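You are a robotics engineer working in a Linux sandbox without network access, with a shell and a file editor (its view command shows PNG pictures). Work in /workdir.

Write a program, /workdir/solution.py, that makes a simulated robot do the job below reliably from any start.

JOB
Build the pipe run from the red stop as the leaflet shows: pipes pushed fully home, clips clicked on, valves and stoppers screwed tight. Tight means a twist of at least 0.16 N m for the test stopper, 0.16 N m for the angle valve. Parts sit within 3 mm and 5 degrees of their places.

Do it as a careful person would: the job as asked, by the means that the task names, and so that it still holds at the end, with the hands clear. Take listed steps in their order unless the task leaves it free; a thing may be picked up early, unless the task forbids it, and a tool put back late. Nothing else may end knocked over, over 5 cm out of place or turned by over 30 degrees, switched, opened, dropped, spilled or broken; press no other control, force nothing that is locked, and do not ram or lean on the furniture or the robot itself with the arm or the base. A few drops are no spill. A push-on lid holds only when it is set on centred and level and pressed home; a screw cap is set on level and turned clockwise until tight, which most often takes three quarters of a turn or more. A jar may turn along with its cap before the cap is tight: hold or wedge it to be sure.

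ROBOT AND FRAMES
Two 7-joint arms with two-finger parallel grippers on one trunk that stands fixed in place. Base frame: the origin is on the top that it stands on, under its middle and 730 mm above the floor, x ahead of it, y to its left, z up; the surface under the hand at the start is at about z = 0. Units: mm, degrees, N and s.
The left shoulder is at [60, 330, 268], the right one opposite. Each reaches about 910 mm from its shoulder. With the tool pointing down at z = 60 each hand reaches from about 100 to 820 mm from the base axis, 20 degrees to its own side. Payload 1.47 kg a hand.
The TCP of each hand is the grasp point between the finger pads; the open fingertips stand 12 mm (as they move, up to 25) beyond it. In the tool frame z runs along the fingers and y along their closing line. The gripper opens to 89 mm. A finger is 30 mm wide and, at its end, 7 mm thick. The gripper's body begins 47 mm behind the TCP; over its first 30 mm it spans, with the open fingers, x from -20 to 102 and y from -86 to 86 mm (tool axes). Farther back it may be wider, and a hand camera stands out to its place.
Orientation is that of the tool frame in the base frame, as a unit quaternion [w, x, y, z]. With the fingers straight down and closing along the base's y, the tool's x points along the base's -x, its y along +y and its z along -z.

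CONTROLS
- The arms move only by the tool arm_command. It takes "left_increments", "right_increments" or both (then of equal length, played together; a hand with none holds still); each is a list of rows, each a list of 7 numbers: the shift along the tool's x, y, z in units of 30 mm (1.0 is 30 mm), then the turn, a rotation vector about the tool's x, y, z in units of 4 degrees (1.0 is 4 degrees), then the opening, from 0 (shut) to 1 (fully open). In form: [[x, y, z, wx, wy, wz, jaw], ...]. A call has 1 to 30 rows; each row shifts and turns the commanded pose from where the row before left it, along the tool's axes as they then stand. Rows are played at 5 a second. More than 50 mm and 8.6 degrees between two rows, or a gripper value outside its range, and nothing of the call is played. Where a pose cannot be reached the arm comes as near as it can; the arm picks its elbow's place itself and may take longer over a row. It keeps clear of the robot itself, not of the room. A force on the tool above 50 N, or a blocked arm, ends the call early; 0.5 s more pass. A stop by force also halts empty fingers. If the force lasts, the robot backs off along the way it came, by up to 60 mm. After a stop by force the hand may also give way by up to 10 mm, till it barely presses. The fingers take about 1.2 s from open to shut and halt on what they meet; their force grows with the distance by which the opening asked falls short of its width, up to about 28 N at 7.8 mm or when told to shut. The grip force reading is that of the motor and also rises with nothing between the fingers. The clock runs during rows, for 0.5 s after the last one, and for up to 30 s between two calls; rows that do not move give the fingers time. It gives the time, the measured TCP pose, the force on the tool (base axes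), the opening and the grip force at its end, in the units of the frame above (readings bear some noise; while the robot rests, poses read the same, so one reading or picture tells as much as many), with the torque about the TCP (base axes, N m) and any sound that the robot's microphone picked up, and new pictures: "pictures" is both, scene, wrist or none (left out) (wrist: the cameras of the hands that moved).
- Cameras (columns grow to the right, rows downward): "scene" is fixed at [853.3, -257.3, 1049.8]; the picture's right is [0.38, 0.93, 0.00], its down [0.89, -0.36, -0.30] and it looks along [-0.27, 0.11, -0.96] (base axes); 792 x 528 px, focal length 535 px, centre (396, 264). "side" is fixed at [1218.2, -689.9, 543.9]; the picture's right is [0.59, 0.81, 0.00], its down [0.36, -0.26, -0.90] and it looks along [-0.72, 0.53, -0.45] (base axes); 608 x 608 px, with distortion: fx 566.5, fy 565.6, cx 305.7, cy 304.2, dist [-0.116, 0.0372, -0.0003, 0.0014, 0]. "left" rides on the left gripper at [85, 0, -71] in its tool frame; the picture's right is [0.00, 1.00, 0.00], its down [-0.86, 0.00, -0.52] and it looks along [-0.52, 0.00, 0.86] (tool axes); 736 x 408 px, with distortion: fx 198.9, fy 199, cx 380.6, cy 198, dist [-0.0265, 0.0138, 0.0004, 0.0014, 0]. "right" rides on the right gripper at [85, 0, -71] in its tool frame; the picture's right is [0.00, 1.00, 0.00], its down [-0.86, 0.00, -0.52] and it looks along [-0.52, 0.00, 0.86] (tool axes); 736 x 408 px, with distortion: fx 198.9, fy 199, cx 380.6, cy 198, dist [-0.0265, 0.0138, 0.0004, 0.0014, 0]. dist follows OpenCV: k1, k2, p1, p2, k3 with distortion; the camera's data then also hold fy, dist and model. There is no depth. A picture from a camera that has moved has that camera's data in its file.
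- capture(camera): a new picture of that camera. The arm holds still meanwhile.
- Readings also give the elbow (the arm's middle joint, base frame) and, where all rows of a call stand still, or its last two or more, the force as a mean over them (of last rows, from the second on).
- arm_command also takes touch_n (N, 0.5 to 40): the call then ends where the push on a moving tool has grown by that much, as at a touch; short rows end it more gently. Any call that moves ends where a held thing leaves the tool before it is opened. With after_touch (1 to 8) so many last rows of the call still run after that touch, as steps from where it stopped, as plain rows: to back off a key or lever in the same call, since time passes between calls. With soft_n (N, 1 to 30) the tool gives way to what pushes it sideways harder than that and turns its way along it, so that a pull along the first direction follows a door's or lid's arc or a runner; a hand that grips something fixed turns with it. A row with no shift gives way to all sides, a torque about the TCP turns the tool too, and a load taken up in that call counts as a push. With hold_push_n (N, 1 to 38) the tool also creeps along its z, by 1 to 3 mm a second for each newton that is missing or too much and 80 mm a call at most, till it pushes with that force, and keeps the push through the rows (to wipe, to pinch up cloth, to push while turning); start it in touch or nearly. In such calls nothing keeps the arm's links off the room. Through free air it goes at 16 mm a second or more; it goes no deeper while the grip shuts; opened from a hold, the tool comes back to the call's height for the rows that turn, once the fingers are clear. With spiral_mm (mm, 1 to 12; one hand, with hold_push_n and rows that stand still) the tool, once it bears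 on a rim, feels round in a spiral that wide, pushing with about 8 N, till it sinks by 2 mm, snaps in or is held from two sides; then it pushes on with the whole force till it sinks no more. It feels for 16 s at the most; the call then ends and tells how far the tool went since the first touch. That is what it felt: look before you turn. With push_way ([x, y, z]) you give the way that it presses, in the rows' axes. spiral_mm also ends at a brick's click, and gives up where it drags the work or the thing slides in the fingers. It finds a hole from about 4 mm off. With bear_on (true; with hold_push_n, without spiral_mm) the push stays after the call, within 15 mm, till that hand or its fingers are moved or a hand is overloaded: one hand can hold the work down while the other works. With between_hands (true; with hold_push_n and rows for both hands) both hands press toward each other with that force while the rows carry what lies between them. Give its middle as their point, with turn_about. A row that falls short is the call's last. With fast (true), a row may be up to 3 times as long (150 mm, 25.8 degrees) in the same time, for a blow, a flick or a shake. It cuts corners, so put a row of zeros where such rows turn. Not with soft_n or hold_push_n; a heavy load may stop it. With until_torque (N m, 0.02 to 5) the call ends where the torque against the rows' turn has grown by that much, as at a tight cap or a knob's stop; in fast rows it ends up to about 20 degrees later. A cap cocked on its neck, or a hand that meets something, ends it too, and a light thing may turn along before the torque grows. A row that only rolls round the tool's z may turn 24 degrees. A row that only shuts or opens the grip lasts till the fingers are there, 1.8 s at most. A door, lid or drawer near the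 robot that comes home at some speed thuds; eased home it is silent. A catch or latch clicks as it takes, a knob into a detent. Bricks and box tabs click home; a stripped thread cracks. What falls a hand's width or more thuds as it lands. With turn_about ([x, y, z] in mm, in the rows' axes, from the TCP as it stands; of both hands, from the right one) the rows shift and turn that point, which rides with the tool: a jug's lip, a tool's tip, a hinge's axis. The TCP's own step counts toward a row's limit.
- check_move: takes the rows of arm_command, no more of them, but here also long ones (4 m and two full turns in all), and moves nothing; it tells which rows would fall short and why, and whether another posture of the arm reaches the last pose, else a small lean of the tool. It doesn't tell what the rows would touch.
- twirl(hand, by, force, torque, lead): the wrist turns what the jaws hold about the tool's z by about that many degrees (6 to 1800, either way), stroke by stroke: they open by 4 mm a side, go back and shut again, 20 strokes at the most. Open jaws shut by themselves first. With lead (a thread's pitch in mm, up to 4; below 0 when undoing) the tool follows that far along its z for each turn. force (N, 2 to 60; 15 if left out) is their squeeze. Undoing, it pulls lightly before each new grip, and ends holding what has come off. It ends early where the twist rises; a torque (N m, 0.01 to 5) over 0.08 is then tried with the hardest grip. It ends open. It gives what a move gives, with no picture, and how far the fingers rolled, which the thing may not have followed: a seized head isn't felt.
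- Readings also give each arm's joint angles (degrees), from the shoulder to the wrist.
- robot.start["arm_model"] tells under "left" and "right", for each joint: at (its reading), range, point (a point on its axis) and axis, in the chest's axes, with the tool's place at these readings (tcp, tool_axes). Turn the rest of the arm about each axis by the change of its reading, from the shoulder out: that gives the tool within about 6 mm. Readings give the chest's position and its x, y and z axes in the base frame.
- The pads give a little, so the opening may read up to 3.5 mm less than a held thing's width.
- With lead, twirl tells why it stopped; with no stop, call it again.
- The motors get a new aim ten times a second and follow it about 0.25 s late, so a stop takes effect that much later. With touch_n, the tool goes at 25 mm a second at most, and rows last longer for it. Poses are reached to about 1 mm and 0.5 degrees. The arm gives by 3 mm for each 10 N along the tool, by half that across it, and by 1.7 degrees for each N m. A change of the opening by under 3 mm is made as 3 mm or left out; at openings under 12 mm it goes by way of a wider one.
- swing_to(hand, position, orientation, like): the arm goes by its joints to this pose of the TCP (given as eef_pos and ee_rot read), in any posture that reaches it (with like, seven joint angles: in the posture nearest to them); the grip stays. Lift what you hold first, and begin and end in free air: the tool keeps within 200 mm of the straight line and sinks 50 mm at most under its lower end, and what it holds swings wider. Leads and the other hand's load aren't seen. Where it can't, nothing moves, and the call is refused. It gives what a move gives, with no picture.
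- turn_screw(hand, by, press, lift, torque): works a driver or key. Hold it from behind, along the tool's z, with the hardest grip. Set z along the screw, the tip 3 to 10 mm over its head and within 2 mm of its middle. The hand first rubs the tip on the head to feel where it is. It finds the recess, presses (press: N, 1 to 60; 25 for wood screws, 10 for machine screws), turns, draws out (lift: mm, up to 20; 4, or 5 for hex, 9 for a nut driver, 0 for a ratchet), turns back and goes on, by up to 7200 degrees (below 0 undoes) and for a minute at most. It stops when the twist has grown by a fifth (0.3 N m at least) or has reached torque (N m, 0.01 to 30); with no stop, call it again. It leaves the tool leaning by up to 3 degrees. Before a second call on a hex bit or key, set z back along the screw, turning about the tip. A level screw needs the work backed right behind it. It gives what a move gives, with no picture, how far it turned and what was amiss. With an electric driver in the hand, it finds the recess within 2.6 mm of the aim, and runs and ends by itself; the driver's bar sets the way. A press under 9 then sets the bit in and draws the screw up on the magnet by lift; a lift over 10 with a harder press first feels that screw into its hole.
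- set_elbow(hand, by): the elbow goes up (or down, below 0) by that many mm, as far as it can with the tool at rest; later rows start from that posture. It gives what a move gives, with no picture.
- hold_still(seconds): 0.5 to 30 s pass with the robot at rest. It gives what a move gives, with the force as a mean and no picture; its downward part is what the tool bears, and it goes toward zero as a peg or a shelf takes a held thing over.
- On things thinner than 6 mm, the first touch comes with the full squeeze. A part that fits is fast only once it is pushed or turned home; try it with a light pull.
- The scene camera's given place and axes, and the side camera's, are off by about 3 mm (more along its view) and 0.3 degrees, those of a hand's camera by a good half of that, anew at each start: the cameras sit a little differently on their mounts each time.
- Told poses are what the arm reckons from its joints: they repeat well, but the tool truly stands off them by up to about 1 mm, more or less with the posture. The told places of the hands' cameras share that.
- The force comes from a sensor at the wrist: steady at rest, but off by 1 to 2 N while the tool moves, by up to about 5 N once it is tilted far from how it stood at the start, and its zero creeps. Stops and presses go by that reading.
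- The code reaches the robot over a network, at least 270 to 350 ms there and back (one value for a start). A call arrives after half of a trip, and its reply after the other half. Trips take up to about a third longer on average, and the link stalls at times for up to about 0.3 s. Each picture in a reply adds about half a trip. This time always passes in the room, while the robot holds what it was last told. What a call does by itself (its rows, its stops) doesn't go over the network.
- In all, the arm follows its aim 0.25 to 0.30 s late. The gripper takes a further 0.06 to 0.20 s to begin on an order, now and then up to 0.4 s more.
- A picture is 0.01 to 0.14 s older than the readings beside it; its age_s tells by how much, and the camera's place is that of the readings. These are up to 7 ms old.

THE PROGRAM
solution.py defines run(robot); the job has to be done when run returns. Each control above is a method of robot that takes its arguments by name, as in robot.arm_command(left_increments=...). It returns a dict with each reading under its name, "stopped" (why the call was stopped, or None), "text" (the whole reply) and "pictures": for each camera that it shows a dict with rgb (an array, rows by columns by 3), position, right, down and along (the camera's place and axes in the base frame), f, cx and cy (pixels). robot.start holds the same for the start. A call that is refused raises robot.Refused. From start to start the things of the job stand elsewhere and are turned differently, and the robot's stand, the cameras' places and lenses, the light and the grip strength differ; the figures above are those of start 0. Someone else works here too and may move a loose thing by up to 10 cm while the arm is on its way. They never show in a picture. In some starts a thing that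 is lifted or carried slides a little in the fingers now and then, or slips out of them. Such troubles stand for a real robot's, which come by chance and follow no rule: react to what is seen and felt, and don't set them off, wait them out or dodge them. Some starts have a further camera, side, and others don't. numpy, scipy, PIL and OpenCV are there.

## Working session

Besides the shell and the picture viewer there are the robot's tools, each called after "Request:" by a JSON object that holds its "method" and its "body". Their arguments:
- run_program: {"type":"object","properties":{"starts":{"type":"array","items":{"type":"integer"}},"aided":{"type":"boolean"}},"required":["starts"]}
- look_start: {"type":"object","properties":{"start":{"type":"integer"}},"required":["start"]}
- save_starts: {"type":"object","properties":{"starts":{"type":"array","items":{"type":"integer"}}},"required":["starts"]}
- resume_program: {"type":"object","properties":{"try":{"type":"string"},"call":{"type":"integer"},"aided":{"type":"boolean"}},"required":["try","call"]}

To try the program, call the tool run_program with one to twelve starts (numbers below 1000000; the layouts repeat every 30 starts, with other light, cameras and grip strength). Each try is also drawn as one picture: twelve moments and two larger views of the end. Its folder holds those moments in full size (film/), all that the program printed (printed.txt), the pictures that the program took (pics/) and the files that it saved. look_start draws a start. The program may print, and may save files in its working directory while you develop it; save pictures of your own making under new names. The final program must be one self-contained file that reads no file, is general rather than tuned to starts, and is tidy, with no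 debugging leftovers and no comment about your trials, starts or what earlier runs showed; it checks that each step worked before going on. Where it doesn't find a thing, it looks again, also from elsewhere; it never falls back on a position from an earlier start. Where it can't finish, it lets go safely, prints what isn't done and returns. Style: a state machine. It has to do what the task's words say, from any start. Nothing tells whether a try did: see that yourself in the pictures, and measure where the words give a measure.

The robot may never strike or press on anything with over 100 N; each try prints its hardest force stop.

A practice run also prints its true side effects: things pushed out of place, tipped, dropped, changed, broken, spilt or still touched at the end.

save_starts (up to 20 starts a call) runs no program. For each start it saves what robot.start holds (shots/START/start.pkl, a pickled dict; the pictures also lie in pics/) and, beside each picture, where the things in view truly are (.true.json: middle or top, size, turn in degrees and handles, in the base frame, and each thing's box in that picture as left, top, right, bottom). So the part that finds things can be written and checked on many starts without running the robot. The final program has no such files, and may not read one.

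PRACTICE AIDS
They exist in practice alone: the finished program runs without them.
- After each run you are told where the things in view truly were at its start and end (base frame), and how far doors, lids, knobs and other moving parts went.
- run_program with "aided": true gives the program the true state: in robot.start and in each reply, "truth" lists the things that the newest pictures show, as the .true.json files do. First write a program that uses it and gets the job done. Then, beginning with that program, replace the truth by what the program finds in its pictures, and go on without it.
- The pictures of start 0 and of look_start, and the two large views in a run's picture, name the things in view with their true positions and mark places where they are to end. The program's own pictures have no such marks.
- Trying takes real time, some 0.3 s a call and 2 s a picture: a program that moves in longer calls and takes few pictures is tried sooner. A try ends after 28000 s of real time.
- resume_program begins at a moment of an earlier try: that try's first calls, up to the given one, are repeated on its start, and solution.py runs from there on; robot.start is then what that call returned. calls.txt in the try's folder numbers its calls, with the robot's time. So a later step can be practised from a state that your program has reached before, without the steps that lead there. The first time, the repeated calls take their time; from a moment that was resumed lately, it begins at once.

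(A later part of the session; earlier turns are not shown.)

Request:
{"method": "run_program", "body": {"starts": [26,22,3,0,13,5,10,19,24,2], "aided": true}}

```text
start 26: the program ran to its end; ended at 1834 s after 1077 calls; force stops 0; side effects: none; picture: runs/037_start26/film.png
truly, at the start (base frame, mm): brass elbow middle [382.0, -111.0, 35.0], turned -12.0 degrees; copper pipe middle [560.0, -55.0, 27.0], turned 90.0 degrees; brass tee middle [635.0, -14.0, 35.0], turned 70.0 degrees; copper pipe middle [560.0, 80.0, 27.0], turned 90.0 degrees; brass tee middle [552.0, 499.0, 30.0], turned 121.0 degrees; copper pipe middle [560.0, 215.0, 27.0], turned 90.0 degrees; brass elbow middle [369.0, 327.0, 35.0], turned -91.0 degrees; pipe clip middle [673.0, 185.0, 20.0], turned -132.0 degrees; pipe clip middle [691.0, 242.0, 20.0], turned -148.0 degrees; pipe clip middle [595.0, 98.0, 20.0], turned -174.0 degrees; test stopper middle [564.0, -298.0, 26.0], turned 127.0 degrees; angle valve middle [451.0, -306.0, 25.0], turned -173.0 degrees; angle valve middle [421.0, 488.0, 19.0], turned 146.0 degrees; test stopper middle [518.0, 397.0, 26.0], turned 46.0 degrees; mounting rail middle [465.0, 80.0, 23.0], turned 90.0 degrees; pipe run job board middle [535.0, 80.0, 14.0], turned 90.0 degrees
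truly, at the end (base frame, mm): brass elbow middle [466.0, -107.0, 39.0], turned 90.0 degrees; copper pipe middle [467.0, -53.0, 36.0], turned 90.0 degrees; brass tee middle [466.0, 7.0, 39.0], turned 91.0 degrees; copper pipe middle [465.0, 67.0, 36.0], turned -90.0 degrees; brass tee middle [466.0, 127.0, 39.0], turned 90.0 degrees; copper pipe middle [466.0, 187.0, 36.0], turned -90.0 degrees; brass elbow middle [466.0, 240.0, 39.0], turned -90.0 degrees; pipe clip middle [466.0, 67.0, 34.0], turned -90.0 degrees; pipe clip middle [466.0, 187.0, 34.0], turned 90.0 degrees; pipe clip middle [466.0, -53.0, 34.0], turned -90.0 degrees; test stopper middle [564.0, -300.0, 26.0], turned 127.0 degrees; angle valve middle [466.0, 4.0, 83.0], turned -1.0 degrees; angle valve middle [421.0, 487.0, 19.0], turned 147.0 degrees; test stopper middle [518.0, 395.0, 26.0], turned 46.0 degrees
truly, parts that move: kitchen scale tare button slides from 0 (shut) to 2 (open) mm: -0 at the start, -0 to -0 on the way, -0 at the end
valve on tee 2: no grasp was found
valve on tee 2: no grasp was found
valve on tee 2: no grasp was found
valve on tee 2: no grasp was found
Not done: valve on tee 2, stopper on elbow 1, stopper on elbow 2

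start 22: the program ran to its end; ended at 3609 s after 2028 calls; force stops 0; side effects: none; picture: runs/037_start22/film.png
truly, at the start (base frame, mm): brass elbow middle [398.0, -224.0, 35.0], turned -77.0 degrees; copper pipe middle [560.0, -105.0, 27.0], turned 90.0 degrees; brass tee middle [537.0, -356.0, 35.0], turned -70.0 degrees; copper pipe middle [560.0, 30.0, 27.0], turned 90.0 degrees; brass tee middle [409.0, 452.0, 29.0], turned 6.0 degrees; copper pipe middle [560.0, 165.0, 27.0], turned 90.0 degrees; brass elbow middle [481.0, 310.0, 35.0], turned -5.0 degrees; pipe clip middle [674.0, -43.0, 20.0], turned -178.0 degrees; pipe clip middle [624.0, -15.0, 20.0], turned 75.0 degrees; pipe clip middle [659.0, 183.0, 20.0], turned 7.0 degrees; test stopper middle [655.0, -144.0, 26.0], turned -125.0 degrees; angle valve middle [696.0, -321.0, 25.0], turned 91.0 degrees; angle valve middle [520.0, 437.0, 20.0], turned 135.0 degrees; test stopper middle [669.0, 390.0, 26.0], turned 15.0 degrees; leaflet middle [216.0, 39.0, 133.0], turned 83.0 degrees; mounting rail middle [465.0, 30.0, 23.0], turned 90.0 degrees
truly, at the end (base frame, mm): brass elbow middle [466.0, -156.0, 39.0], turned 91.0 degrees; copper pipe middle [465.0, -102.0, 36.0], turned 90.0 degrees; brass tee middle [465.0, -42.0, 39.0], turned -90.0 degrees; copper pipe middle [466.0, 18.0, 36.0], turned -91.0 degrees; brass tee middle [466.0, 78.0, 39.0], turned -88.0 degrees; copper pipe middle [465.0, 138.0, 36.0], turned -90.0 degrees; brass elbow middle [466.0, 192.0, 39.0], turned -90.0 degrees; pipe clip middle [466.0, -102.0, 34.0], turned -90.0 degrees; pipe clip middle [466.0, 18.0, 34.0], turned 90.0 degrees; pipe clip middle [466.0, 138.0, 34.0], turned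 -90.0 degrees; test stopper middle [180.0, -437.0, -656.0], turned -73.0 degrees; angle valve middle [464.0, -39.0, 83.0], turned -149.0 degrees; angle valve middle [468.0, 75.0, 83.0], turned 35.0 degrees; test stopper middle [466.0, -162.0, 74.0], turned -99.0 degrees; kitchen scale tare button middle [255.0, 784.0, 49.0], slid to -0.0 (shut 0.0, open 2.0)
truly, parts that move: kitchen scale tare button slides from 0 (shut) to 2 (open) mm: -0 at the start, -0 to -0 on the way, -0 at the end
tee 2: stopped in row 3 (left hand): the held thing left the tool; the commanded pose is now the measured one
tee 2: the tee did not sink into its place
pipe 3: stopped (left hand): the held thing left the tool; the commanded pose is now the measured one
valve on tee 1: stopped in row 3 (right hand): the held thing left the tool; the commanded pose is now the measured one
valve on tee 1: the valve is no longer where it was
valve on tee 1: the valve is no longer where it was
valve on tee 2: stopped (left hand): the held thing left the tool; the commanded pose is now the measured one
stopper on elbow 1: stopped (left hand): the held thing left the tool; the commanded pose is now the measured one
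stopper on elbow 2: no stopper was found
stopper on elbow 2: no stopper was found
stopper on elbow 2: no stopper was found
stopper on elbow 2: no stopper was found
Not done: stopper on elbow 2

start 3: the program ran to its end; ended at 2930 s after 1556 calls; force stops 0; side effects: none; picture: runs/037_start3/film.png
truly, at the start (base frame, mm): brass elbow middle [418.0, -296.0, 35.0], turned 175.0 degrees; copper pipe middle [560.0, -155.0, 27.0], turned 90.0 degrees; brass tee middle [671.0, -118.0, 35.0], turned -131.0 degrees; copper pipe middle [560.0, -20.0, 27.0], turned 90.0 degrees; brass tee middle [528.0, 322.0, 35.0], turned -150.0 degrees; copper pipe middle [560.0, 115.0, 27.0], turned 90.0 degrees; brass elbow middle [387.0, 288.0, 35.0], turned -49.0 degrees; pipe clip middle [702.0, -190.0, 20.0], turned -29.0 degrees; pipe clip middle [589.0, 199.0, 20.0], turned 171.0 degrees; pipe clip middle [594.0, -167.0, 20.0], turned 14.0 degrees; test stopper middle [651.0, -362.0, 26.0], turned -137.0 degrees; angle valve middle [565.0, -386.0, 25.0], turned -89.0 degrees; angle valve middle [695.0, 295.0, 25.0], turned 77.0 degrees; test stopper middle [646.0, 122.0, 26.0], turned -177.0 degrees; leaflet middle [213.0, 38.0, 133.0], turned 98.0 degrees; mounting rail middle [465.0, -20.0, 23.0], turned 90.0 degrees
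truly, at the end (base frame, mm): brass elbow middle [466.0, -206.0, 39.0], turned 92.0 degrees; copper pipe middle [466.0, -152.0, 36.0], turned 90.0 degrees; brass tee middle [466.0, -93.0, 39.0], turned -90.0 degrees; copper pipe middle [466.0, -33.0, 36.0], turned -90.0 degrees; brass tee middle [465.0, 27.0, 39.0], turned -90.0 degrees; copper pipe middle [466.0, 87.0, 36.0], turned -91.0 degrees; brass elbow middle [466.0, 142.0, 39.0], turned -89.0 degrees; pipe clip middle [466.0, -33.0, 34.0], turned -90.0 degrees; pipe clip middle [466.0, 87.0, 34.0], turned -90.0 degrees; pipe clip middle [466.0, -153.0, 34.0], turned -90.0 degrees; test stopper middle [466.0, -212.0, 74.0], turned 123.0 degrees; angle valve middle [469.0, -95.0, 83.0], turned 57.0 degrees; angle valve middle [465.0, 30.0, 83.0], turned -177.0 degrees; test stopper middle [466.0, 148.0, 74.0], turned -49.0 degrees; kitchen scale middle [200.0, 820.0, 39.0], turned 0.0 degrees
truly, parts that move: kitchen scale tare button slides from 0 (shut) to 2 (open) mm: -0 at the start, -0 to -0 on the way, -0 at the end
pipe 1: the fingers met something on the way down
pipe 3: stopped (left hand): the held thing left the tool; the commanded pose is now the measured one
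pipe 3: the pipe is no longer where it was
elbow 2: the elbow did not sink into its place
clip 3: it found no way there; nothing moved
The pipe run is built.

start 0: the program ran to its end; ended at 2292 s after 1251 calls; force stops 0; side effects: none; picture: runs/037_start0/film.png
truly, at the start (base frame, mm): brass elbow middle [370.0, -380.0, 35.0], turned 13.0 degrees; copper pipe middle [560.0, -255.0, 27.0], turned 90.0 degrees; brass tee middle [503.0, -506.0, 35.0], turned 10.0 degrees; copper pipe middle [560.0, -120.0, 27.0], turned 90.0 degrees; brass tee middle [565.0, 242.0, 35.0], turned 109.0 degrees; copper pipe middle [560.0, 15.0, 27.0], turned 90.0 degrees; brass elbow middle [417.0, 151.0, 35.0], turned 90.0 degrees; pipe clip middle [555.0, -343.0, 20.0], turned -6.0 degrees; pipe clip middle [640.0, -80.0, 20.0], turned -64.0 degrees; pipe clip middle [680.0, -262.0, 20.0], turned 159.0 degrees; test stopper middle [697.0, -187.0, 26.0], turned 73.0 degrees; angle valve middle [693.0, -387.0, 25.0], turned -13.0 degrees; angle valve middle [701.0, -108.0, 25.0], turned -77.0 degrees; test stopper middle [681.0, 144.0, 26.0], turned -55.0 degrees; mounting rail middle [465.0, -120.0, 23.0], turned 90.0 degrees; pipe run job board middle [535.0, -120.0, 14.0], turned 90.0 degrees
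truly, at the end (base frame, mm): brass elbow middle [465.0, -306.0, 39.0], turned 92.0 degrees; copper pipe middle [465.0, -252.0, 36.0], turned 90.0 degrees; brass tee middle [466.0, -192.0, 39.0], turned 89.0 degrees; copper pipe middle [466.0, -132.0, 36.0], turned 90.0 degrees; brass tee middle [466.0, -73.0, 39.0], turned 89.0 degrees; copper pipe middle [466.0, -11.0, 36.0], turned 90.0 degrees; brass elbow middle [466.0, 43.0, 39.0], turned -88.0 degrees; pipe clip middle [466.0, -253.0, 34.0], turned -89.0 degrees; pipe clip middle [466.0, -13.0, 34.0], turned 90.0 degrees; pipe clip middle [466.0, -133.0, 34.0], turned 90.0 degrees; test stopper middle [466.0, -312.0, 74.0], turned 72.0 degrees; angle valve middle [462.0, -192.0, 83.0], turned -91.0 degrees; angle valve middle [463.0, -71.0, 83.0], turned -119.0 degrees; test stopper middle [466.0, 49.0, 74.0], turned -132.0 degrees; kitchen scale tare button middle [255.0, 634.0, 49.0], slid to -0.0 (shut 0.0, open 2.0); kitchen scale middle [200.0, 720.0, 39.0], turned 0.0 degrees
truly, parts that move: kitchen scale tare button slides from 0 (shut) to 2 (open) mm: -0 at the start, -0 to -0 on the way, -0 at the end
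The pipe run is built.

start 13: the program ran to its end; ended at 1297 s after 782 calls; force stops 0; side effects: none; picture: runs/037_start13/film.png
truly, at the start (base frame, mm): brass elbow middle [372.0, -238.0, 35.0], turned 119.0 degrees; copper pipe middle [560.0, -55.0, 27.0], turned 90.0 degrees; brass tee middle [545.0, -244.0, 35.0], turned 60.0 degrees; copper pipe middle [560.0, 80.0, 27.0], turned 90.0 degrees; brass tee middle [677.0, 442.0, 35.0], turned 77.0 degrees; copper pipe middle [561.0, 215.0, 27.0], turned 90.0 degrees; brass elbow middle [341.0, 365.0, 32.0], turned -7.0 degrees; pipe clip middle [674.0, -28.0, 20.0], turned -152.0 degrees; pipe clip middle [685.0, -90.0, 20.0], turned 63.0 degrees; pipe clip middle [651.0, 102.0, 20.0], turned 126.0 degrees; test stopper middle [465.0, -320.0, 25.0], turned 7.0 degrees; angle valve middle [696.0, -213.0, 25.0], turned 157.0 degrees; angle valve middle [662.0, 260.0, 25.0], turned 56.0 degrees; test stopper middle [520.0, 260.0, 26.0], turned -177.0 degrees; mounting rail middle [465.0, 80.0, 23.0], turned 90.0 degrees; leaflet middle [239.0, 83.0, 133.0], turned 91.0 degrees
truly, at the end (base frame, mm): brass elbow middle [465.0, -107.0, 39.0], turned 90.0 degrees; copper pipe middle [465.0, -53.0, 36.0], turned 90.0 degrees; brass tee middle [465.0, 7.0, 39.0], turned 90.0 degrees; copper pipe middle [466.0, 66.0, 36.0], turned -90.0 degrees; brass tee middle [466.0, 126.0, 39.0], turned 90.0 degrees; copper pipe middle [466.0, 186.0, 36.0], turned -91.0 degrees; brass elbow middle [383.0, 239.0, 35.0], turned 13.0 degrees; pipe clip middle [674.0, -29.0, 20.0], turned -157.0 degrees; pipe clip middle [686.0, -91.0, 20.0], turned 81.0 degrees; pipe clip middle [651.0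, 101.0, 20.0], turned 135.0 degrees; test stopper middle [465.0, -321.0, 25.0], turned 7.0 degrees; angle valve middle [696.0, -215.0, 25.0], turned 157.0 degrees; angle valve middle [662.0, 259.0, 25.0], turned 57.0 degrees; test stopper middle [520.0, 259.0, 26.0], turned -177.0 degrees; kitchen scale tare button middle [255.0, 834.0, 49.0], slid to -0.0 (shut 0.0, open 2.0)
truly, parts that move: kitchen scale tare button slides from 0 (shut) to 2 (open) mm: -0 at the start, -0 to -0 on the way, -0 at the end
elbow 2: the elbow is no longer where it was
elbow 2: it found no way there; nothing moved
elbow 2: the elbow did not sink into its place
elbow 2: stopped in row 3 (right hand): the held thing left the tool; the commanded pose is now the measured one
Not done: elbow 2, clip 1, clip 2, clip 3, valve on tee 1, valve on tee 2, stopper on elbow 1, stopper on elbow 2

start 5: the program ran to its end; ended at 2374 s after 1296 calls; force stops 0; side effects: none; picture: runs/037_start5/film.png
truly, at the start (base frame, mm): brass elbow middle [394.0, -391.0, 35.0], turned -85.0 degrees; copper pipe middle [560.0, -205.0, 27.0], turned 90.0 degrees; brass tee middle [575.0, -336.0, 35.0], turned -92.0 degrees; copper pipe middle [560.0, -70.0, 27.0], turned 90.0 degrees; brass tee middle [677.0, 311.0, 35.0], turned 93.0 degrees; copper pipe middle [560.0, 65.0, 27.0], turned 90.0 degrees; brass elbow middle [425.0, 205.0, 35.0], turned 34.0 degrees; pipe clip middle [643.0, -188.0, 20.0], turned 24.0 degrees; pipe clip middle [678.0, 34.0, 20.0], turned -128.0 degrees; pipe clip middle [644.0, 188.0, 20.0], turned -112.0 degrees; test stopper middle [699.0, -353.0, 26.0], turned -121.0 degrees; angle valve middle [642.0, -235.0, 25.0], turned 75.0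 degrees; angle valve middle [443.0, 337.0, 20.0], turned 52.0 degrees; test stopper middle [585.0, 190.0, 26.0], turned 24.0 degrees; mounting rail middle [465.0, -70.0, 23.0], turned 90.0 degrees; pipe run job board middle [535.0, -70.0, 14.0], turned 90.0 degrees
truly, at the end (base frame, mm): brass elbow middle [465.0, -254.0, 39.0], turned 90.0 degrees; copper pipe middle [465.0, -201.0, 36.0], turned 90.0 degrees; brass tee middle [465.0, -140.0, 39.0], turned -90.0 degrees; copper pipe middle [465.0, -81.0, 36.0], turned 90.0 degrees; brass tee middle [465.0, -17.0, 39.0], turned 90.0 degrees; copper pipe middle [465.0, 45.0, 36.0], turned 90.0 degrees; brass elbow middle [465.0, 99.0, 39.0], turned -89.0 degrees; pipe clip middle [465.0, -202.0, 34.0], turned -90.0 degrees; pipe clip middle [465.0, -82.0, 35.0], turned -91.0 degrees; pipe clip middle [465.0, 38.0, 34.0], turned -91.0 degrees; test stopper middle [465.0, -260.0, 74.0], turned -131.0 degrees; angle valve middle [463.0, -138.0, 83.0], turned -145.0 degrees; angle valve middle [465.0, -21.0, 83.0], turned -1.0 degrees; test stopper middle [465.0, 105.0, 74.0], turned -84.0 degrees; kitchen scale tare button middle [255.0, 684.0, 49.0], slid to -0.0 (shut 0.0, open 2.0); kitchen scale middle [200.0, 770.0, 39.0], turned 0.0 degrees
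truly, parts that move: kitchen scale tare button slides from 0 (shut) to 2 (open) mm: -0 at the start, -0 to -0 on the way, -0 at the end
valve on tee 2: the valve did not find its hole
The pipe run is built.

start 10: the program ran to its end; ended at 2064 s after 1111 calls; force stops 0; side effects: none; picture: runs/037_start10/film.png
truly, at the start (base frame, mm): brass elbow middle [398.0, -168.0, 35.0], turned 11.0 degrees; copper pipe middle [560.0, -155.0, 27.0], turned 90.0 degrees; brass tee middle [556.0, -358.0, 35.0], turned -134.0 degrees; copper pipe middle [560.0, -20.0, 27.0], turned 90.0 degrees; brass tee middle [668.0, 136.0, 35.0], turned 166.0 degrees; copper pipe middle [560.0, 115.0, 27.0], turned 90.0 degrees; brass elbow middle [340.0, 271.0, 31.0], turned -100.0 degrees; pipe clip middle [568.0, -257.0, 20.0], turned -113.0 degrees; pipe clip middle [669.0, -206.0, 20.0], turned -86.0 degrees; pipe clip middle [620.0, -143.0, 20.0], turned -121.0 degrees; test stopper middle [676.0, -310.0, 26.0], turned -139.0 degrees; angle valve middle [678.0, -366.0, 25.0], turned -3.0 degrees; angle valve middle [569.0, 358.0, 25.0], turned -157.0 degrees; test stopper middle [470.0, 401.0, 18.0], turned 113.0 degrees; leaflet middle [222.0, -92.0, 133.0], turned 92.0 degrees; mounting rail middle [465.0, -20.0, 23.0], turned 90.0 degrees
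truly, at the end (base frame, mm): brass elbow middle [466.0, -206.0, 39.0], turned 91.0 degrees; copper pipe middle [466.0, -152.0, 36.0], turned 90.0 degrees; brass tee middle [466.0, -92.0, 39.0], turned -90.0 degrees; copper pipe middle [466.0, -32.0, 36.0], turned -90.0 degrees; brass tee middle [466.0, 28.0, 39.0], turned 90.0 degrees; copper pipe middle [466.0, 87.0, 36.0], turned -90.0 degrees; brass elbow middle [466.0, 141.0, 39.0], turned -89.0 degrees; pipe clip middle [466.0, -152.0, 34.0], turned -90.0 degrees; pipe clip middle [466.0, -32.0, 34.0], turned 89.0 degrees; pipe clip middle [466.0, 88.0, 34.0], turned 88.0 degrees; test stopper middle [466.0, -212.0, 74.0], turned -142.0 degrees; angle valve middle [470.0, -92.0, 83.0], turned 87.0 degrees; angle valve middle [463.0, 29.0, 83.0], turned -117.0 degrees; test stopper middle [466.0, 147.0, 74.0], turned 96.0 degrees; kitchen scale middle [200.0, 820.0, 39.0], turned 0.0 degrees
truly, parts that move: kitchen scale tare button slides from 0 (shut) to 2 (open) mm: -0 at the start, -0 to -0 on the way, -0 at the end
The pipe run is built.

start 19: the program ran to its end; ended at 2255 s after 1227 calls; force stops 0; side effects: none; picture: runs/037_start19/film.png
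truly, at the start (base frame, mm): brass elbow middle [382.0, -201.0, 35.0], turned 85.0 degrees; copper pipe middle [560.0, -55.0, 27.0], turned 90.0 degrees; brass tee middle [578.0, -338.0, 29.0], turned -95.0 degrees; copper pipe middle [560.0, 80.0, 27.0], turned 90.0 degrees; brass tee middle [653.0, 473.0, 35.0], turned -127.0 degrees; copper pipe middle [560.0, 215.0, 27.0], turned 90.0 degrees; brass elbow middle [359.0, 397.0, 35.0], turned 49.0 degrees; pipe clip middle [655.0, 202.0, 20.0], turned 9.0 degrees; pipe clip middle [649.0, -67.0, 20.0], turned -121.0 degrees; pipe clip middle [517.0, 450.0, 20.0], turned 147.0 degrees; test stopper middle [483.0, -285.0, 26.0], turned 174.0 degrees; angle valve middle [545.0, -230.0, 25.0], turned -115.0 degrees; angle valve middle [586.0, 369.0, 25.0], turned -61.0 degrees; test stopper middle [566.0, 314.0, 26.0], turned -169.0 degrees; mounting rail middle [465.0, 80.0, 23.0], turned 90.0 degrees; pipe run job board middle [535.0, 80.0, 14.0], turned 90.0 degrees
truly, at the end (base frame, mm): brass elbow middle [466.0, -106.0, 39.0], turned 91.0 degrees; copper pipe middle [466.0, -52.0, 36.0], turned 90.0 degrees; brass tee middle [466.0, 8.0, 39.0], turned -90.0 degrees; copper pipe middle [466.0, 67.0, 36.0], turned -90.0 degrees; brass tee middle [466.0, 128.0, 39.0], turned -89.0 degrees; copper pipe middle [466.0, 187.0, 36.0], turned -90.0 degrees; brass elbow middle [466.0, 242.0, 39.0], turned -89.0 degrees; pipe clip middle [466.0, 68.0, 34.0], turned 90.0 degrees; pipe clip middle [466.0, -52.0, 34.0], turned -90.0 degrees; pipe clip middle [466.0, 188.0, 34.0], turned 90.0 degrees; test stopper middle [466.0, -112.0, 74.0], turned 25.0 degrees; angle valve middle [469.0, 9.0, 83.0], turned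 119.0 degrees; angle valve middle [463.0, 129.0, 83.0], turned -119.0 degrees; test stopper middle [466.0, 248.0, 74.0], turned 36.0 degrees; kitchen scale tare button middle [255.0, 834.0, 49.0], slid to -0.0 (shut 0.0, open 2.0)
truly, parts that move: kitchen scale tare button slides from 0 (shut) to 2 (open) mm: -0 at the start, -0 to -0 on the way, -0 at the end
stopper on elbow 1: the stopper did not find its hole
The pipe run is built.

start 24: the program ran to its end; ended at 3046 s after 1645 calls; force stops 0; side effects: run top4 is still touched; picture: runs/037_start24/film.png
truly, at the start (base frame, mm): brass elbow middle [374.0, -176.0, 35.0], turned -159.0 degrees; copper pipe middle [560.0, -55.0, 27.0], turned 90.0 degrees; brass tee middle [696.0, -79.0, 35.0], turned -21.0 degrees; copper pipe middle [560.0, 80.0, 27.0], turned 90.0 degrees; brass tee middle [629.0, 433.0, 35.0], turned 61.0 degrees; copper pipe middle [561.0, 215.0, 27.0], turned 90.0 degrees; brass elbow middle [360.0, 364.0, 35.0], turned -116.0 degrees; pipe clip middle [673.0, 44.0, 20.0], turned 16.0 degrees; pipe clip middle [609.0, -19.0, 20.0], turned -123.0 degrees; pipe clip middle [702.0, 295.0, 20.0], turned 5.0 degrees; test stopper middle [685.0, -235.0, 26.0], turned 178.0 degrees; angle valve middle [601.0, -194.0, 25.0], turned 153.0 degrees; angle valve middle [518.0, 326.0, 25.0], turned 156.0 degrees; test stopper middle [436.0, 512.0, 22.0], turned 90.0 degrees; mounting rail middle [465.0, 80.0, 23.0], turned 90.0 degrees; pipe run job board middle [535.0, 80.0, 14.0], turned 90.0 degrees
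truly, at the end (base frame, mm): brass elbow middle [466.0, -105.0, 39.0], turned 90.0 degrees; copper pipe middle [466.0, -52.0, 36.0], turned -90.0 degrees; brass tee middle [466.0, 9.0, 40.0], turned 88.0 degrees; copper pipe middle [471.0, 69.0, 42.0], turned -96.0 degrees; brass tee middle [479.0, 131.0, 48.0], turned 85.0 degrees; copper pipe middle [484.0, 191.0, 45.0], turned 81.0 degrees; brass elbow middle [639.0, 297.0, 48.0], turned 55.0 degrees; pipe clip middle [470.0, 68.0, 39.0], turned 82.0 degrees; pipe clip middle [466.0, -53.0, 34.0], turned -90.0 degrees; pipe clip middle [525.0, 182.0, 37.0], turned -86.0 degrees; test stopper middle [466.0, -111.0, 74.0], turned 62.0 degrees; angle valve middle [468.0, 3.0, 84.0], turned 30.0 degrees; angle valve middle [511.0, 126.0, 78.0], turned -77.0 degrees; test stopper middle [635.0, 292.0, 88.0], turned -169.0 degrees; pipe run job board middle [536.0, 78.0, 14.0], turned 90.0 degrees; mounting rail middle [466.0, 77.0, 23.0], turned 90.0 degrees
truly, parts that move: kitchen scale tare button slides from 0 (shut) to 2 (open) mm: -0 at the start, -0 to -0 on the way, -0 at the end
elbow 1: stopped in row 3 (right hand): the held thing left the tool; the commanded pose is now the measured one
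pipe 3: the pipe is no longer where it was
pipe 3: the pipe is no longer where it was
stopper on elbow 1: it found no way there; nothing moved
stopper on elbow 1: it found no way there; nothing moved
stopper on elbow 2: it found no way there; nothing moved
stopper on elbow 2: it found no way there; nothing moved
stopper on elbow 2: the stopper did not find its hole
stopper on elbow 2: the stopper did not find its hole
stopper on elbow 2: the stopper did not find its hole
stopper on elbow 2: the stopper did not find its hole
stopper on elbow 2: the stopper did not find its hole
Not done: stopper on elbow 2

start 2: the program ran to its end; ended at 1922 s after 1199 calls; force stops 0; side effects: none; picture: runs/037_start2/film.png
truly, at the start (base frame, mm): brass elbow middle [405.0, -395.0, 35.0], turned -77.0 degrees; copper pipe middle [560.0, -255.0, 27.0], turned 90.0 degrees; brass tee middle [683.0, -291.0, 35.0], turned -114.0 degrees; copper pipe middle [560.0, -120.0, 27.0], turned 90.0 degrees; brass tee middle [494.0, 210.0, 35.0], turned 115.0 degrees; copper pipe middle [560.0, 15.0, 27.0], turned 90.0 degrees; brass elbow middle [365.0, 135.0, 35.0], turned 68.0 degrees; pipe clip middle [709.0, -130.0, 20.0], turned 15.0 degrees; pipe clip middle [538.0, 99.0, 20.0], turned -60.0 degrees; pipe clip middle [606.0, 138.0, 20.0], turned 162.0 degrees; test stopper middle [411.0, -499.0, 26.0], turned 131.0 degrees; angle valve middle [696.0, -372.0, 25.0], turned 71.0 degrees; angle valve middle [571.0, 272.0, 23.0], turned 160.0 degrees; test stopper middle [696.0, 90.0, 26.0], turned -101.0 degrees; leaflet middle [229.0, -161.0, 133.0], turned 91.0 degrees; mounting rail middle [465.0, -120.0, 23.0], turned 90.0 degrees
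truly, at the end (base frame, mm): brass elbow middle [465.0, -307.0, 39.0], turned 90.0 degrees; copper pipe middle [465.0, -253.0, 36.0], turned 90.0 degrees; brass tee middle [465.0, -193.0, 39.0], turned -90.0 degrees; copper pipe middle [465.0, -134.0, 36.0], turned 90.0 degrees; brass tee middle [465.0, -74.0, 39.0], turned 90.0 degrees; copper pipe middle [465.0, -14.0, 36.0], turned -90.0 degrees; brass elbow middle [466.0, 40.0, 39.0], turned -90.0 degrees; pipe clip middle [465.0, -253.0, 34.0], turned 90.0 degrees; pipe clip middle [525.0, 144.0, 20.0], turned -15.0 degrees; pipe clip middle [465.0, -133.0, 34.0], turned -90.0 degrees; test stopper middle [414.0, -498.0, 26.0], turned 49.0 degrees; angle valve middle [696.0, -373.0, 25.0], turned 72.0 degrees; angle valve middle [571.0, 272.0, 23.0], turned 157.0 degrees; test stopper middle [692.0, 89.0, 26.0], turned 177.0 degrees; pipe run job board middle [535.0, -123.0, 14.0], turned 90.0 degrees; mounting rail middle [465.0, -123.0, 23.0], turned 90.0 degrees
truly, parts that move: kitchen scale tare button slides from 0 (shut) to 2 (open) mm: -0 at the start, -0 to -0 on the way, -0 at the end
clip 1: the clip did not sink into its place
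clip 3: it found no way there; nothing moved
clip 3: it found no way there; nothing moved
clip 3: it found no way there; nothing moved
clip 3: it found no way there; nothing moved
clip 3: it found no way there; nothing moved
clip 3: it found no way there; nothing moved
clip 3: stopped in row 1 (left hand): the held thing left the tool; the commanded pose is now the measured one
Not done: clip 3, valve on tee 1, valve on tee 2, stopper on elbow 1, stopper on elbow 2
```

```bash
cd /workdir; ls; wc -l src/*.py; ls runs | tail -15; cat mk
```

```text
__pycache__
dv.py
geo.py
layouts.pkl
leaflets.pkl
lib0.py
lib1.py
mdl.py
mk
models0.py
pics
pr
rl.py
runs
shots
solution.py
src
src_030
start0
truthlib.py
v
vlib.py
  299 src/a_base.py
   84 src/b_shapes.py
   43 src/c_models.py
  122 src/d_vision.py
   30 src/dev.py
   88 src/e_survey.py
  105 src/f_kinds.py
  138 src/g_world.py
  120 src/h_planner.py
   80 src/i_hand.py
  537 src/j_job.py
   24 src/t_clip.py
   32 src/t_collect.py
    8 src/t_valve.py
 1710 total
036_start13
036_start22
036_start26
036_start3
036_start5
037_start0
037_start10
037_start13
037_start19
037_start2
037_start22
037_start24
037_start26
037_start3
037_start5
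#!/bin/bash
cd /workdir; M="src/a_base.py src/b_shapes.py src/c_models.py src/d_vision.py src/e_survey.py src/f_kinds.py src/g_world.py src/h_planner.py src/i_hand.py src/j_job.py"
if [ "$1" = final ]; then cat $M | grep -v '#DEV' > solution.py; else cat $M src/dev.py $1 > solution.py; fi
python -c "import ast;ast.parse(open('solution.py').read())"; python -m pyflakes solution.py 2>/dev/null | head
```

```bash
cd /workdir; cat src/a_base.py
```

```text
from dataclasses import dataclass, replace
from enum import Enum
from functools import cache
from itertools import product

import cv2
import numpy as np
from scipy.spatial.transform import Rotation

# ----------------------------------------------------------------- geometry
# Poses are 4 x 4 matrices in the base frame; units are mm, degrees and N.

X, Y, Z = np.eye(3)


def unit(v):
    return v / (np.linalg.norm(v, axis=-1, keepdims=True) + 1e-12)


def dot(a, b):
    return np.sum(a * b, axis=-1)


def bearing(v):
    return np.degrees(np.arctan2(v[..., 1], v[..., 0]))


def angle_between(a, b):
    return np.degrees(np.arccos(np.clip(dot(unit(a), unit(b)), -1, 1)))


def angle_about(axis, a, b):
    """The turn about an axis that takes direction a to direction b, both square to it."""
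    return np.degrees(np.arctan2(dot(np.cross(a, b), axis), dot(a, b)))


def between(a, b, radians):
    """Direction a, turned toward direction b, which is square to it."""
    return np.cos(radians)[..., None] * a + np.sin(radians)[..., None] * b


def slope(v):
    return np.arctan2(v[0], v[2])


def shift(x=0.0, y=0.0, z=0.0):
    pose = np.eye(4)
    pose[:3, 3] = x, y, z
    return pose


def spin(axis, degrees=1.0):
    """The turn about an axis through the origin; the axis's length scales the angle."""
    pose = np.eye(4)
    pose[:3, :3] = Rotation.from_rotvec(np.radians(degrees) * np.asarray(axis, float)).as_matrix()
    return pose


def turn_of(pose):
    return np.degrees(Rotation.from_matrix(pose[:3, :3]).as_rotvec())


def tipped(a, b):
    """The smallest turn that takes direction a to direction b."""
    return spin(unit(np.cross(a, b) + 1e-9 * Y), angle_between(a, b))


def placed(pose, position):
    pose = pose.copy()
    pose[:3, 3] = position
    return pose


def moved(pose, offset):
    return placed(pose, pose[:3, 3] + offset)


def apply(pose, points):
    return points @ np.swapaxes(pose[..., :3, :3], -1, -2) + (pose[:3, 3] if pose.ndim == 2 else pose[..., None, :3, 3])


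inv = np.linalg.inv
DOWN = np.diag([1.0, -1, -1, 1])    # fingers down, hand camera toward +x


def turns(axis, angles):
    poses = np.tile(np.eye(4), (len(angles), 1, 1))
    poses[:, :3, :3] = Rotation.from_rotvec(np.outer(np.radians(angles), axis)).as_matrix()
    return poses


def every(firsts, seconds):
    """Each of the first poses followed by each of the second."""
    return (np.asarray(firsts)[:, None] @ np.asarray(seconds)).reshape(-1, 4, 4)


def grid(xs, ys, step, z=0.0):
    """Level points at most a step apart, x growing with the columns and y with the rows."""
    x, y = np.meshgrid(*(np.linspace(low, high, int(np.ceil((high - low) / step)) + 1) for low, high in (xs, ys)))
    return np.dstack([x, y, np.full(x.shape, z)])


def line(start, end, step):
    """Poses from start (left out) to end, at most step mm and 8 degrees apart."""
    way, turn = end[:3, 3] - start[:3, 3], turn_of(inv(start) @ end)
    count = int(max(np.linalg.norm(way) / step, np.linalg.norm(turn) / 8)) + 1
    return [moved(start @ spin(turn, k / count), way * k / count) for k in range(1, count + 1)]


# --------------------------------------------------------------------- arms

FULL_GAP = 88.9
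LEAFLET_HALF = 212


class Setback(Exception):
    """Something did not go as planned; the step is looked at afresh."""


def fingertip(gap):
    """How far the fingertips stand beyond the TCP at an opening."""
    return np.sqrt(55 ** 2 - (gap / 2 - 9) ** 2) - 29.6


class Arm:
    """One arm: its reach, its commanded pose and its moves. The left arm is the right one's mirror image."""

    TO_ELBOW, TO_WRIST, TO_TOOL = np.array([(52.5, 0, 293), (-77.5, 0, 342.5), (-76, 0, 247)])
    # Balls (x, y, z, radius) that hold the shoulder's housing and the upper arm, and the elbow and the forearm.
    UPPER_BALLS = np.array([(0, 75, 0, 64), (0, 72, 40, 64), (0, 68, 75, 64), (0, 62, 110, 64), (0, 30, 160, 58), (0, 0, 220, 58)])
    FORE_BALLS = np.array([(0, 15, 0, 70), (-40, 10, 70, 58), (-77, 0, 140, 55), (-77, 0, 210, 55), (-77, 0, 280, 60)])

    def __init__(self, robot, name, readings):
        self.robot, self.name, self.readings = robot, name, readings
        self.shoulder = np.add(robot.start["chest position"], robot.start["arm_model"][name]["point"][0])
        self.side = np.sign(self.shoulder[1])
        self.mirror = np.diag([1, -self.side, 1, 1])
        self.hurdle = None      # the pose of a level edge that the arm has to reach over, x along it
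        self.aim = self.pose()
        self.opening = min(self.gap(), FULL_GAP)
        self.unloaded = self.read("contact_force")
        self.snaps = 0

    def read(self, what):
        return np.array(self.readings[f"{self.name}_{what}"], float)

    def pose(self):
        pose = shift(*self.read("eef_pos"))
        pose[:3, :3] = Rotation.from_quat(np.roll(self.read("ee_rot"), -1)).as_matrix()
        return pose

    def gap(self):
        return float(self.read("finger_gap"))

    def load(self):
        """The force on the tool, counted from when it last rested in free air."""
        return self.read("contact_force") - self.unloaded

    def posture(self, poses):
        """The joint angles for these tool poses, with the elbow up and the shoulder's housing turned back."""
        camera, _, along, place = np.moveaxis((self.mirror @ shift(*-self.shoulder) @ poses)[..., :3, :], -1, 0)
        upper, fore = np.linalg.norm([self.TO_ELBOW, self.TO_WRIST], axis=1)
        forearm = unit(place * (1, 1, 0))
        for _ in range(8):
            out = unit(forearm - dot(forearm, along)[..., None] * along)
            wrist = place - self.TO_TOOL[2] * along + self.TO_TOOL[0] * out
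            span, heading = np.linalg.norm(wrist, axis=-1), np.radians(bearing(wrist))
            lift = np.arccos(np.clip((upper ** 2 + span ** 2 - fore ** 2) / (2 * upper * span), -1, 1)) + slope(self.TO_ELBOW)
            first = heading + np.clip(0.3 - heading, 0.3 * lift, 0.6 * lift ** 2)
            ahead = between(X, Y, first)
            forward, up = dot(wrist, ahead), wrist[..., 2]
            second = np.arctan2(forward, up) - np.arccos(np.clip(span * np.cos(lift) / np.hypot(forward, up), -1, 1))
            arm = between(Z, ahead, second)
            bent = unit(wrist - dot(wrist, arm)[..., None] * arm)
            fourth = np.arctan2(dot(wrist, bent) - self.TO_ELBOW[0], dot(wrist, arm) - self.TO_ELBOW[2]) - slope(self.TO_WRIST)
            forearm = between(arm, bent, fourth)
        return np.stack([np.degrees(first), np.degrees(second), angle_about(arm, np.cross(Z, ahead), np.cross(arm, bent)),
                         np.degrees(fourth), angle_about(forearm, np.cross(arm, bent), np.cross(forearm, along)),
                         angle_between(forearm, along), angle_about(along, out, camera)], axis=-1)

    def reach(self, postures):
        """The tool's poses at these joint angles, and how far the arm then stays from the hurdle."""
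        frame, frames = np.eye(4), []
        offsets = 0 * X, 0 * X, 0 * X, self.TO_ELBOW, self.TO_WRIST, 0 * X, self.TO_TOOL
        for angles, axis, offset in zip(np.moveaxis(postures, -1, 0), (Z, Y, Z, Y, Z, Y, Z), offsets):
            frame = frame @ shift(*offset) @ turns(axis, angles)
            frames.append(shift(*self.shoulder) @ self.mirror @ frame)
        tools, room = frames[6] @ spin(Z, 180) @ self.mirror, np.full(len(postures), np.inf)
        for frame, balls in ((frames[1], self.UPPER_BALLS), (frames[3], self.FORE_BALLS)) * (self.hurdle is not None):
            x, y, z = np.moveaxis(apply(inv(self.hurdle) @ frame, balls[:, :3]), -1, 0)
            distances = np.linalg.norm([np.maximum(np.abs(x) - LEAFLET_HALF, 0), y, np.maximum(z, 0)], axis=0)
            room = np.minimum(room, (distances - balls[:, 3]).min(1))
        return tools, room

    def ease(self, poses):
        """How far the poses keep from the limits of the joints and from the hurdle; below 0 is out of reach."""
        postures = self.posture(poses)
        _, _, _, elbow, twist, bend, roll = postures.T
        return np.min([(elbow - 52) * 1.3, 165 - elbow, (155 - np.abs(twist)) / 2, bend - 22, 140 - bend,
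                       (150 - np.abs(roll)) / 2, self.reach(postures)[1]], axis=0)

    def call(self, control, **arguments):
        reply = getattr(self.robot, control)(**arguments)
        self.readings.update(reply)
        self.snaps += any(said.startswith("heard") and "snap" in said for said in reply["text"].splitlines())
        trace(self, control, arguments, reply)  #DEV
        return reply

    def play(self, poses, rest=0, **options):
        """Runs through the poses, then rests for some rows. Returns why it was stopped, or None."""
        rows = []
        for pose in list(poses) + [poses[-1] if len(poses) else self.aim] * rest:
            step = inv(self.aim) @ pose
            rows.append(np.r_[step[:3, 3] / 30, turn_of(step) / 4, self.opening / FULL_GAP].round(6).tolist())
            self.aim = pose
        for first in range(0, len(rows), 30):
            reply = self.call("arm_command", **{f"{self.name}_increments": rows[first:first + 30]}, **options)
            if reply["stopped"]:
                self.aim = self.pose()
                return reply["stopped"]
        return None

    def follow(self, poses, rest=0):
        stopped = self.play(poses, rest)
        if stopped:
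            raise Setback(stopped)

    def swing(self, pose):
        """Goes to a pose by the joints, in legs, so that the elbow keeps its place."""
        start, end = self.read("joint angles"), self.posture(pose)
        postures = np.linspace(start, end, int(np.abs(end - start)[:6].max() / 40) + 2)[1:]
        for posture, tool in zip(postures, [*self.reach(postures)[0][:-1], pose]):
            reply = self.call("swing_to", hand=self.name, position=tool[:3, 3].tolist(), like=posture.tolist(),
                              orientation=np.roll(Rotation.from_matrix(tool[:3, :3]).as_quat(), 1).tolist())
            self.aim = self.pose() if reply["stopped"] else tool
            if reply["stopped"]:
                raise Setback(reply["stopped"])

    def move(self, pose, step=30, rest=0):
        self.follow(line(self.aim, pose, step), rest)

    def nudge(self, offset, step=30, rest=0):
        self.move(moved(self.aim, offset), step, rest)

    def grip(self, opening):
        self.opening = min(opening, FULL_GAP)
        self.follow([], rest=1)

    def tare(self):
        self.unloaded = self.read("contact_force")

    def settle(self, position):
        """Goes to a position close by and corrects what the joints' friction leaves."""
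        for _ in range(4):
            error = position - self.pose()[:3, 3]
            if np.abs(error[:2]).max() < 0.4:
                break
            self.nudge(0.9 * error, step=5, rest=1)

    def feel(self, offset, force, step):
        """Moves by the offset or until a touch. Tells whether there was one."""
        stopped = self.play(line(self.aim, moved(self.aim, offset), step), touch_n=force)
        if stopped and "force on the tool changed" not in stopped:
            raise Setback(stopped)
        return bool(stopped)

    def lower(self, pose, beyond=0.0, force=3.5):
        """Feels its way straight down to the pose or a little beyond. Returns how far above it the tool stops."""
        for _ in range(12):
            error = pose[:3, 3] - self.pose()[:3, 3]
            far = -error[2] > 12
            drop = min(-error[2] - 7, 35) if far else beyond - error[2]
            if drop < 0.6 or self.load()[2] > force or self.feel(np.r_[0.8 * error[:2], -drop], force, 3.5 if far else 1.3):
                break
        return self.pose()[2, 3] - pose[2, 3]

    def push(self, goal, way, force):
        """Goes along a way in small steps, giving way sideways, till the goal, the force or a snap is reached."""
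        snaps = self.snaps
        for _ in range(70):
            pose, load = self.pose(), self.load()
            error = (goal - pose)[:3, 3]
            if error @ way < 0.3 or -load @ way > force or self.snaps > snaps:
                break
            give = 0.25 * (load - Z) + 0.4 * error
            step = give + way * (min(1.5, force / 2, error @ way + 0.5) - give @ way)
            self.follow([moved(self.aim @ spin(turn_of(inv(pose) @ goal), 0.5), step)], rest=1)

    def press(self, force):
        self.push(moved(self.pose(), -15 * Z), -Z, force)

    def relax(self, resting=1.0):
        """Gives way to the load on the tool, all but a light downward push."""
        for _ in range(8):
            load = self.load()
            load[2] = max(load[2] - resting, min(load[2], 0))
            if np.linalg.norm(load) < 1.3:
                break
            self.nudge(0.25 * load, step=3, rest=1)
```

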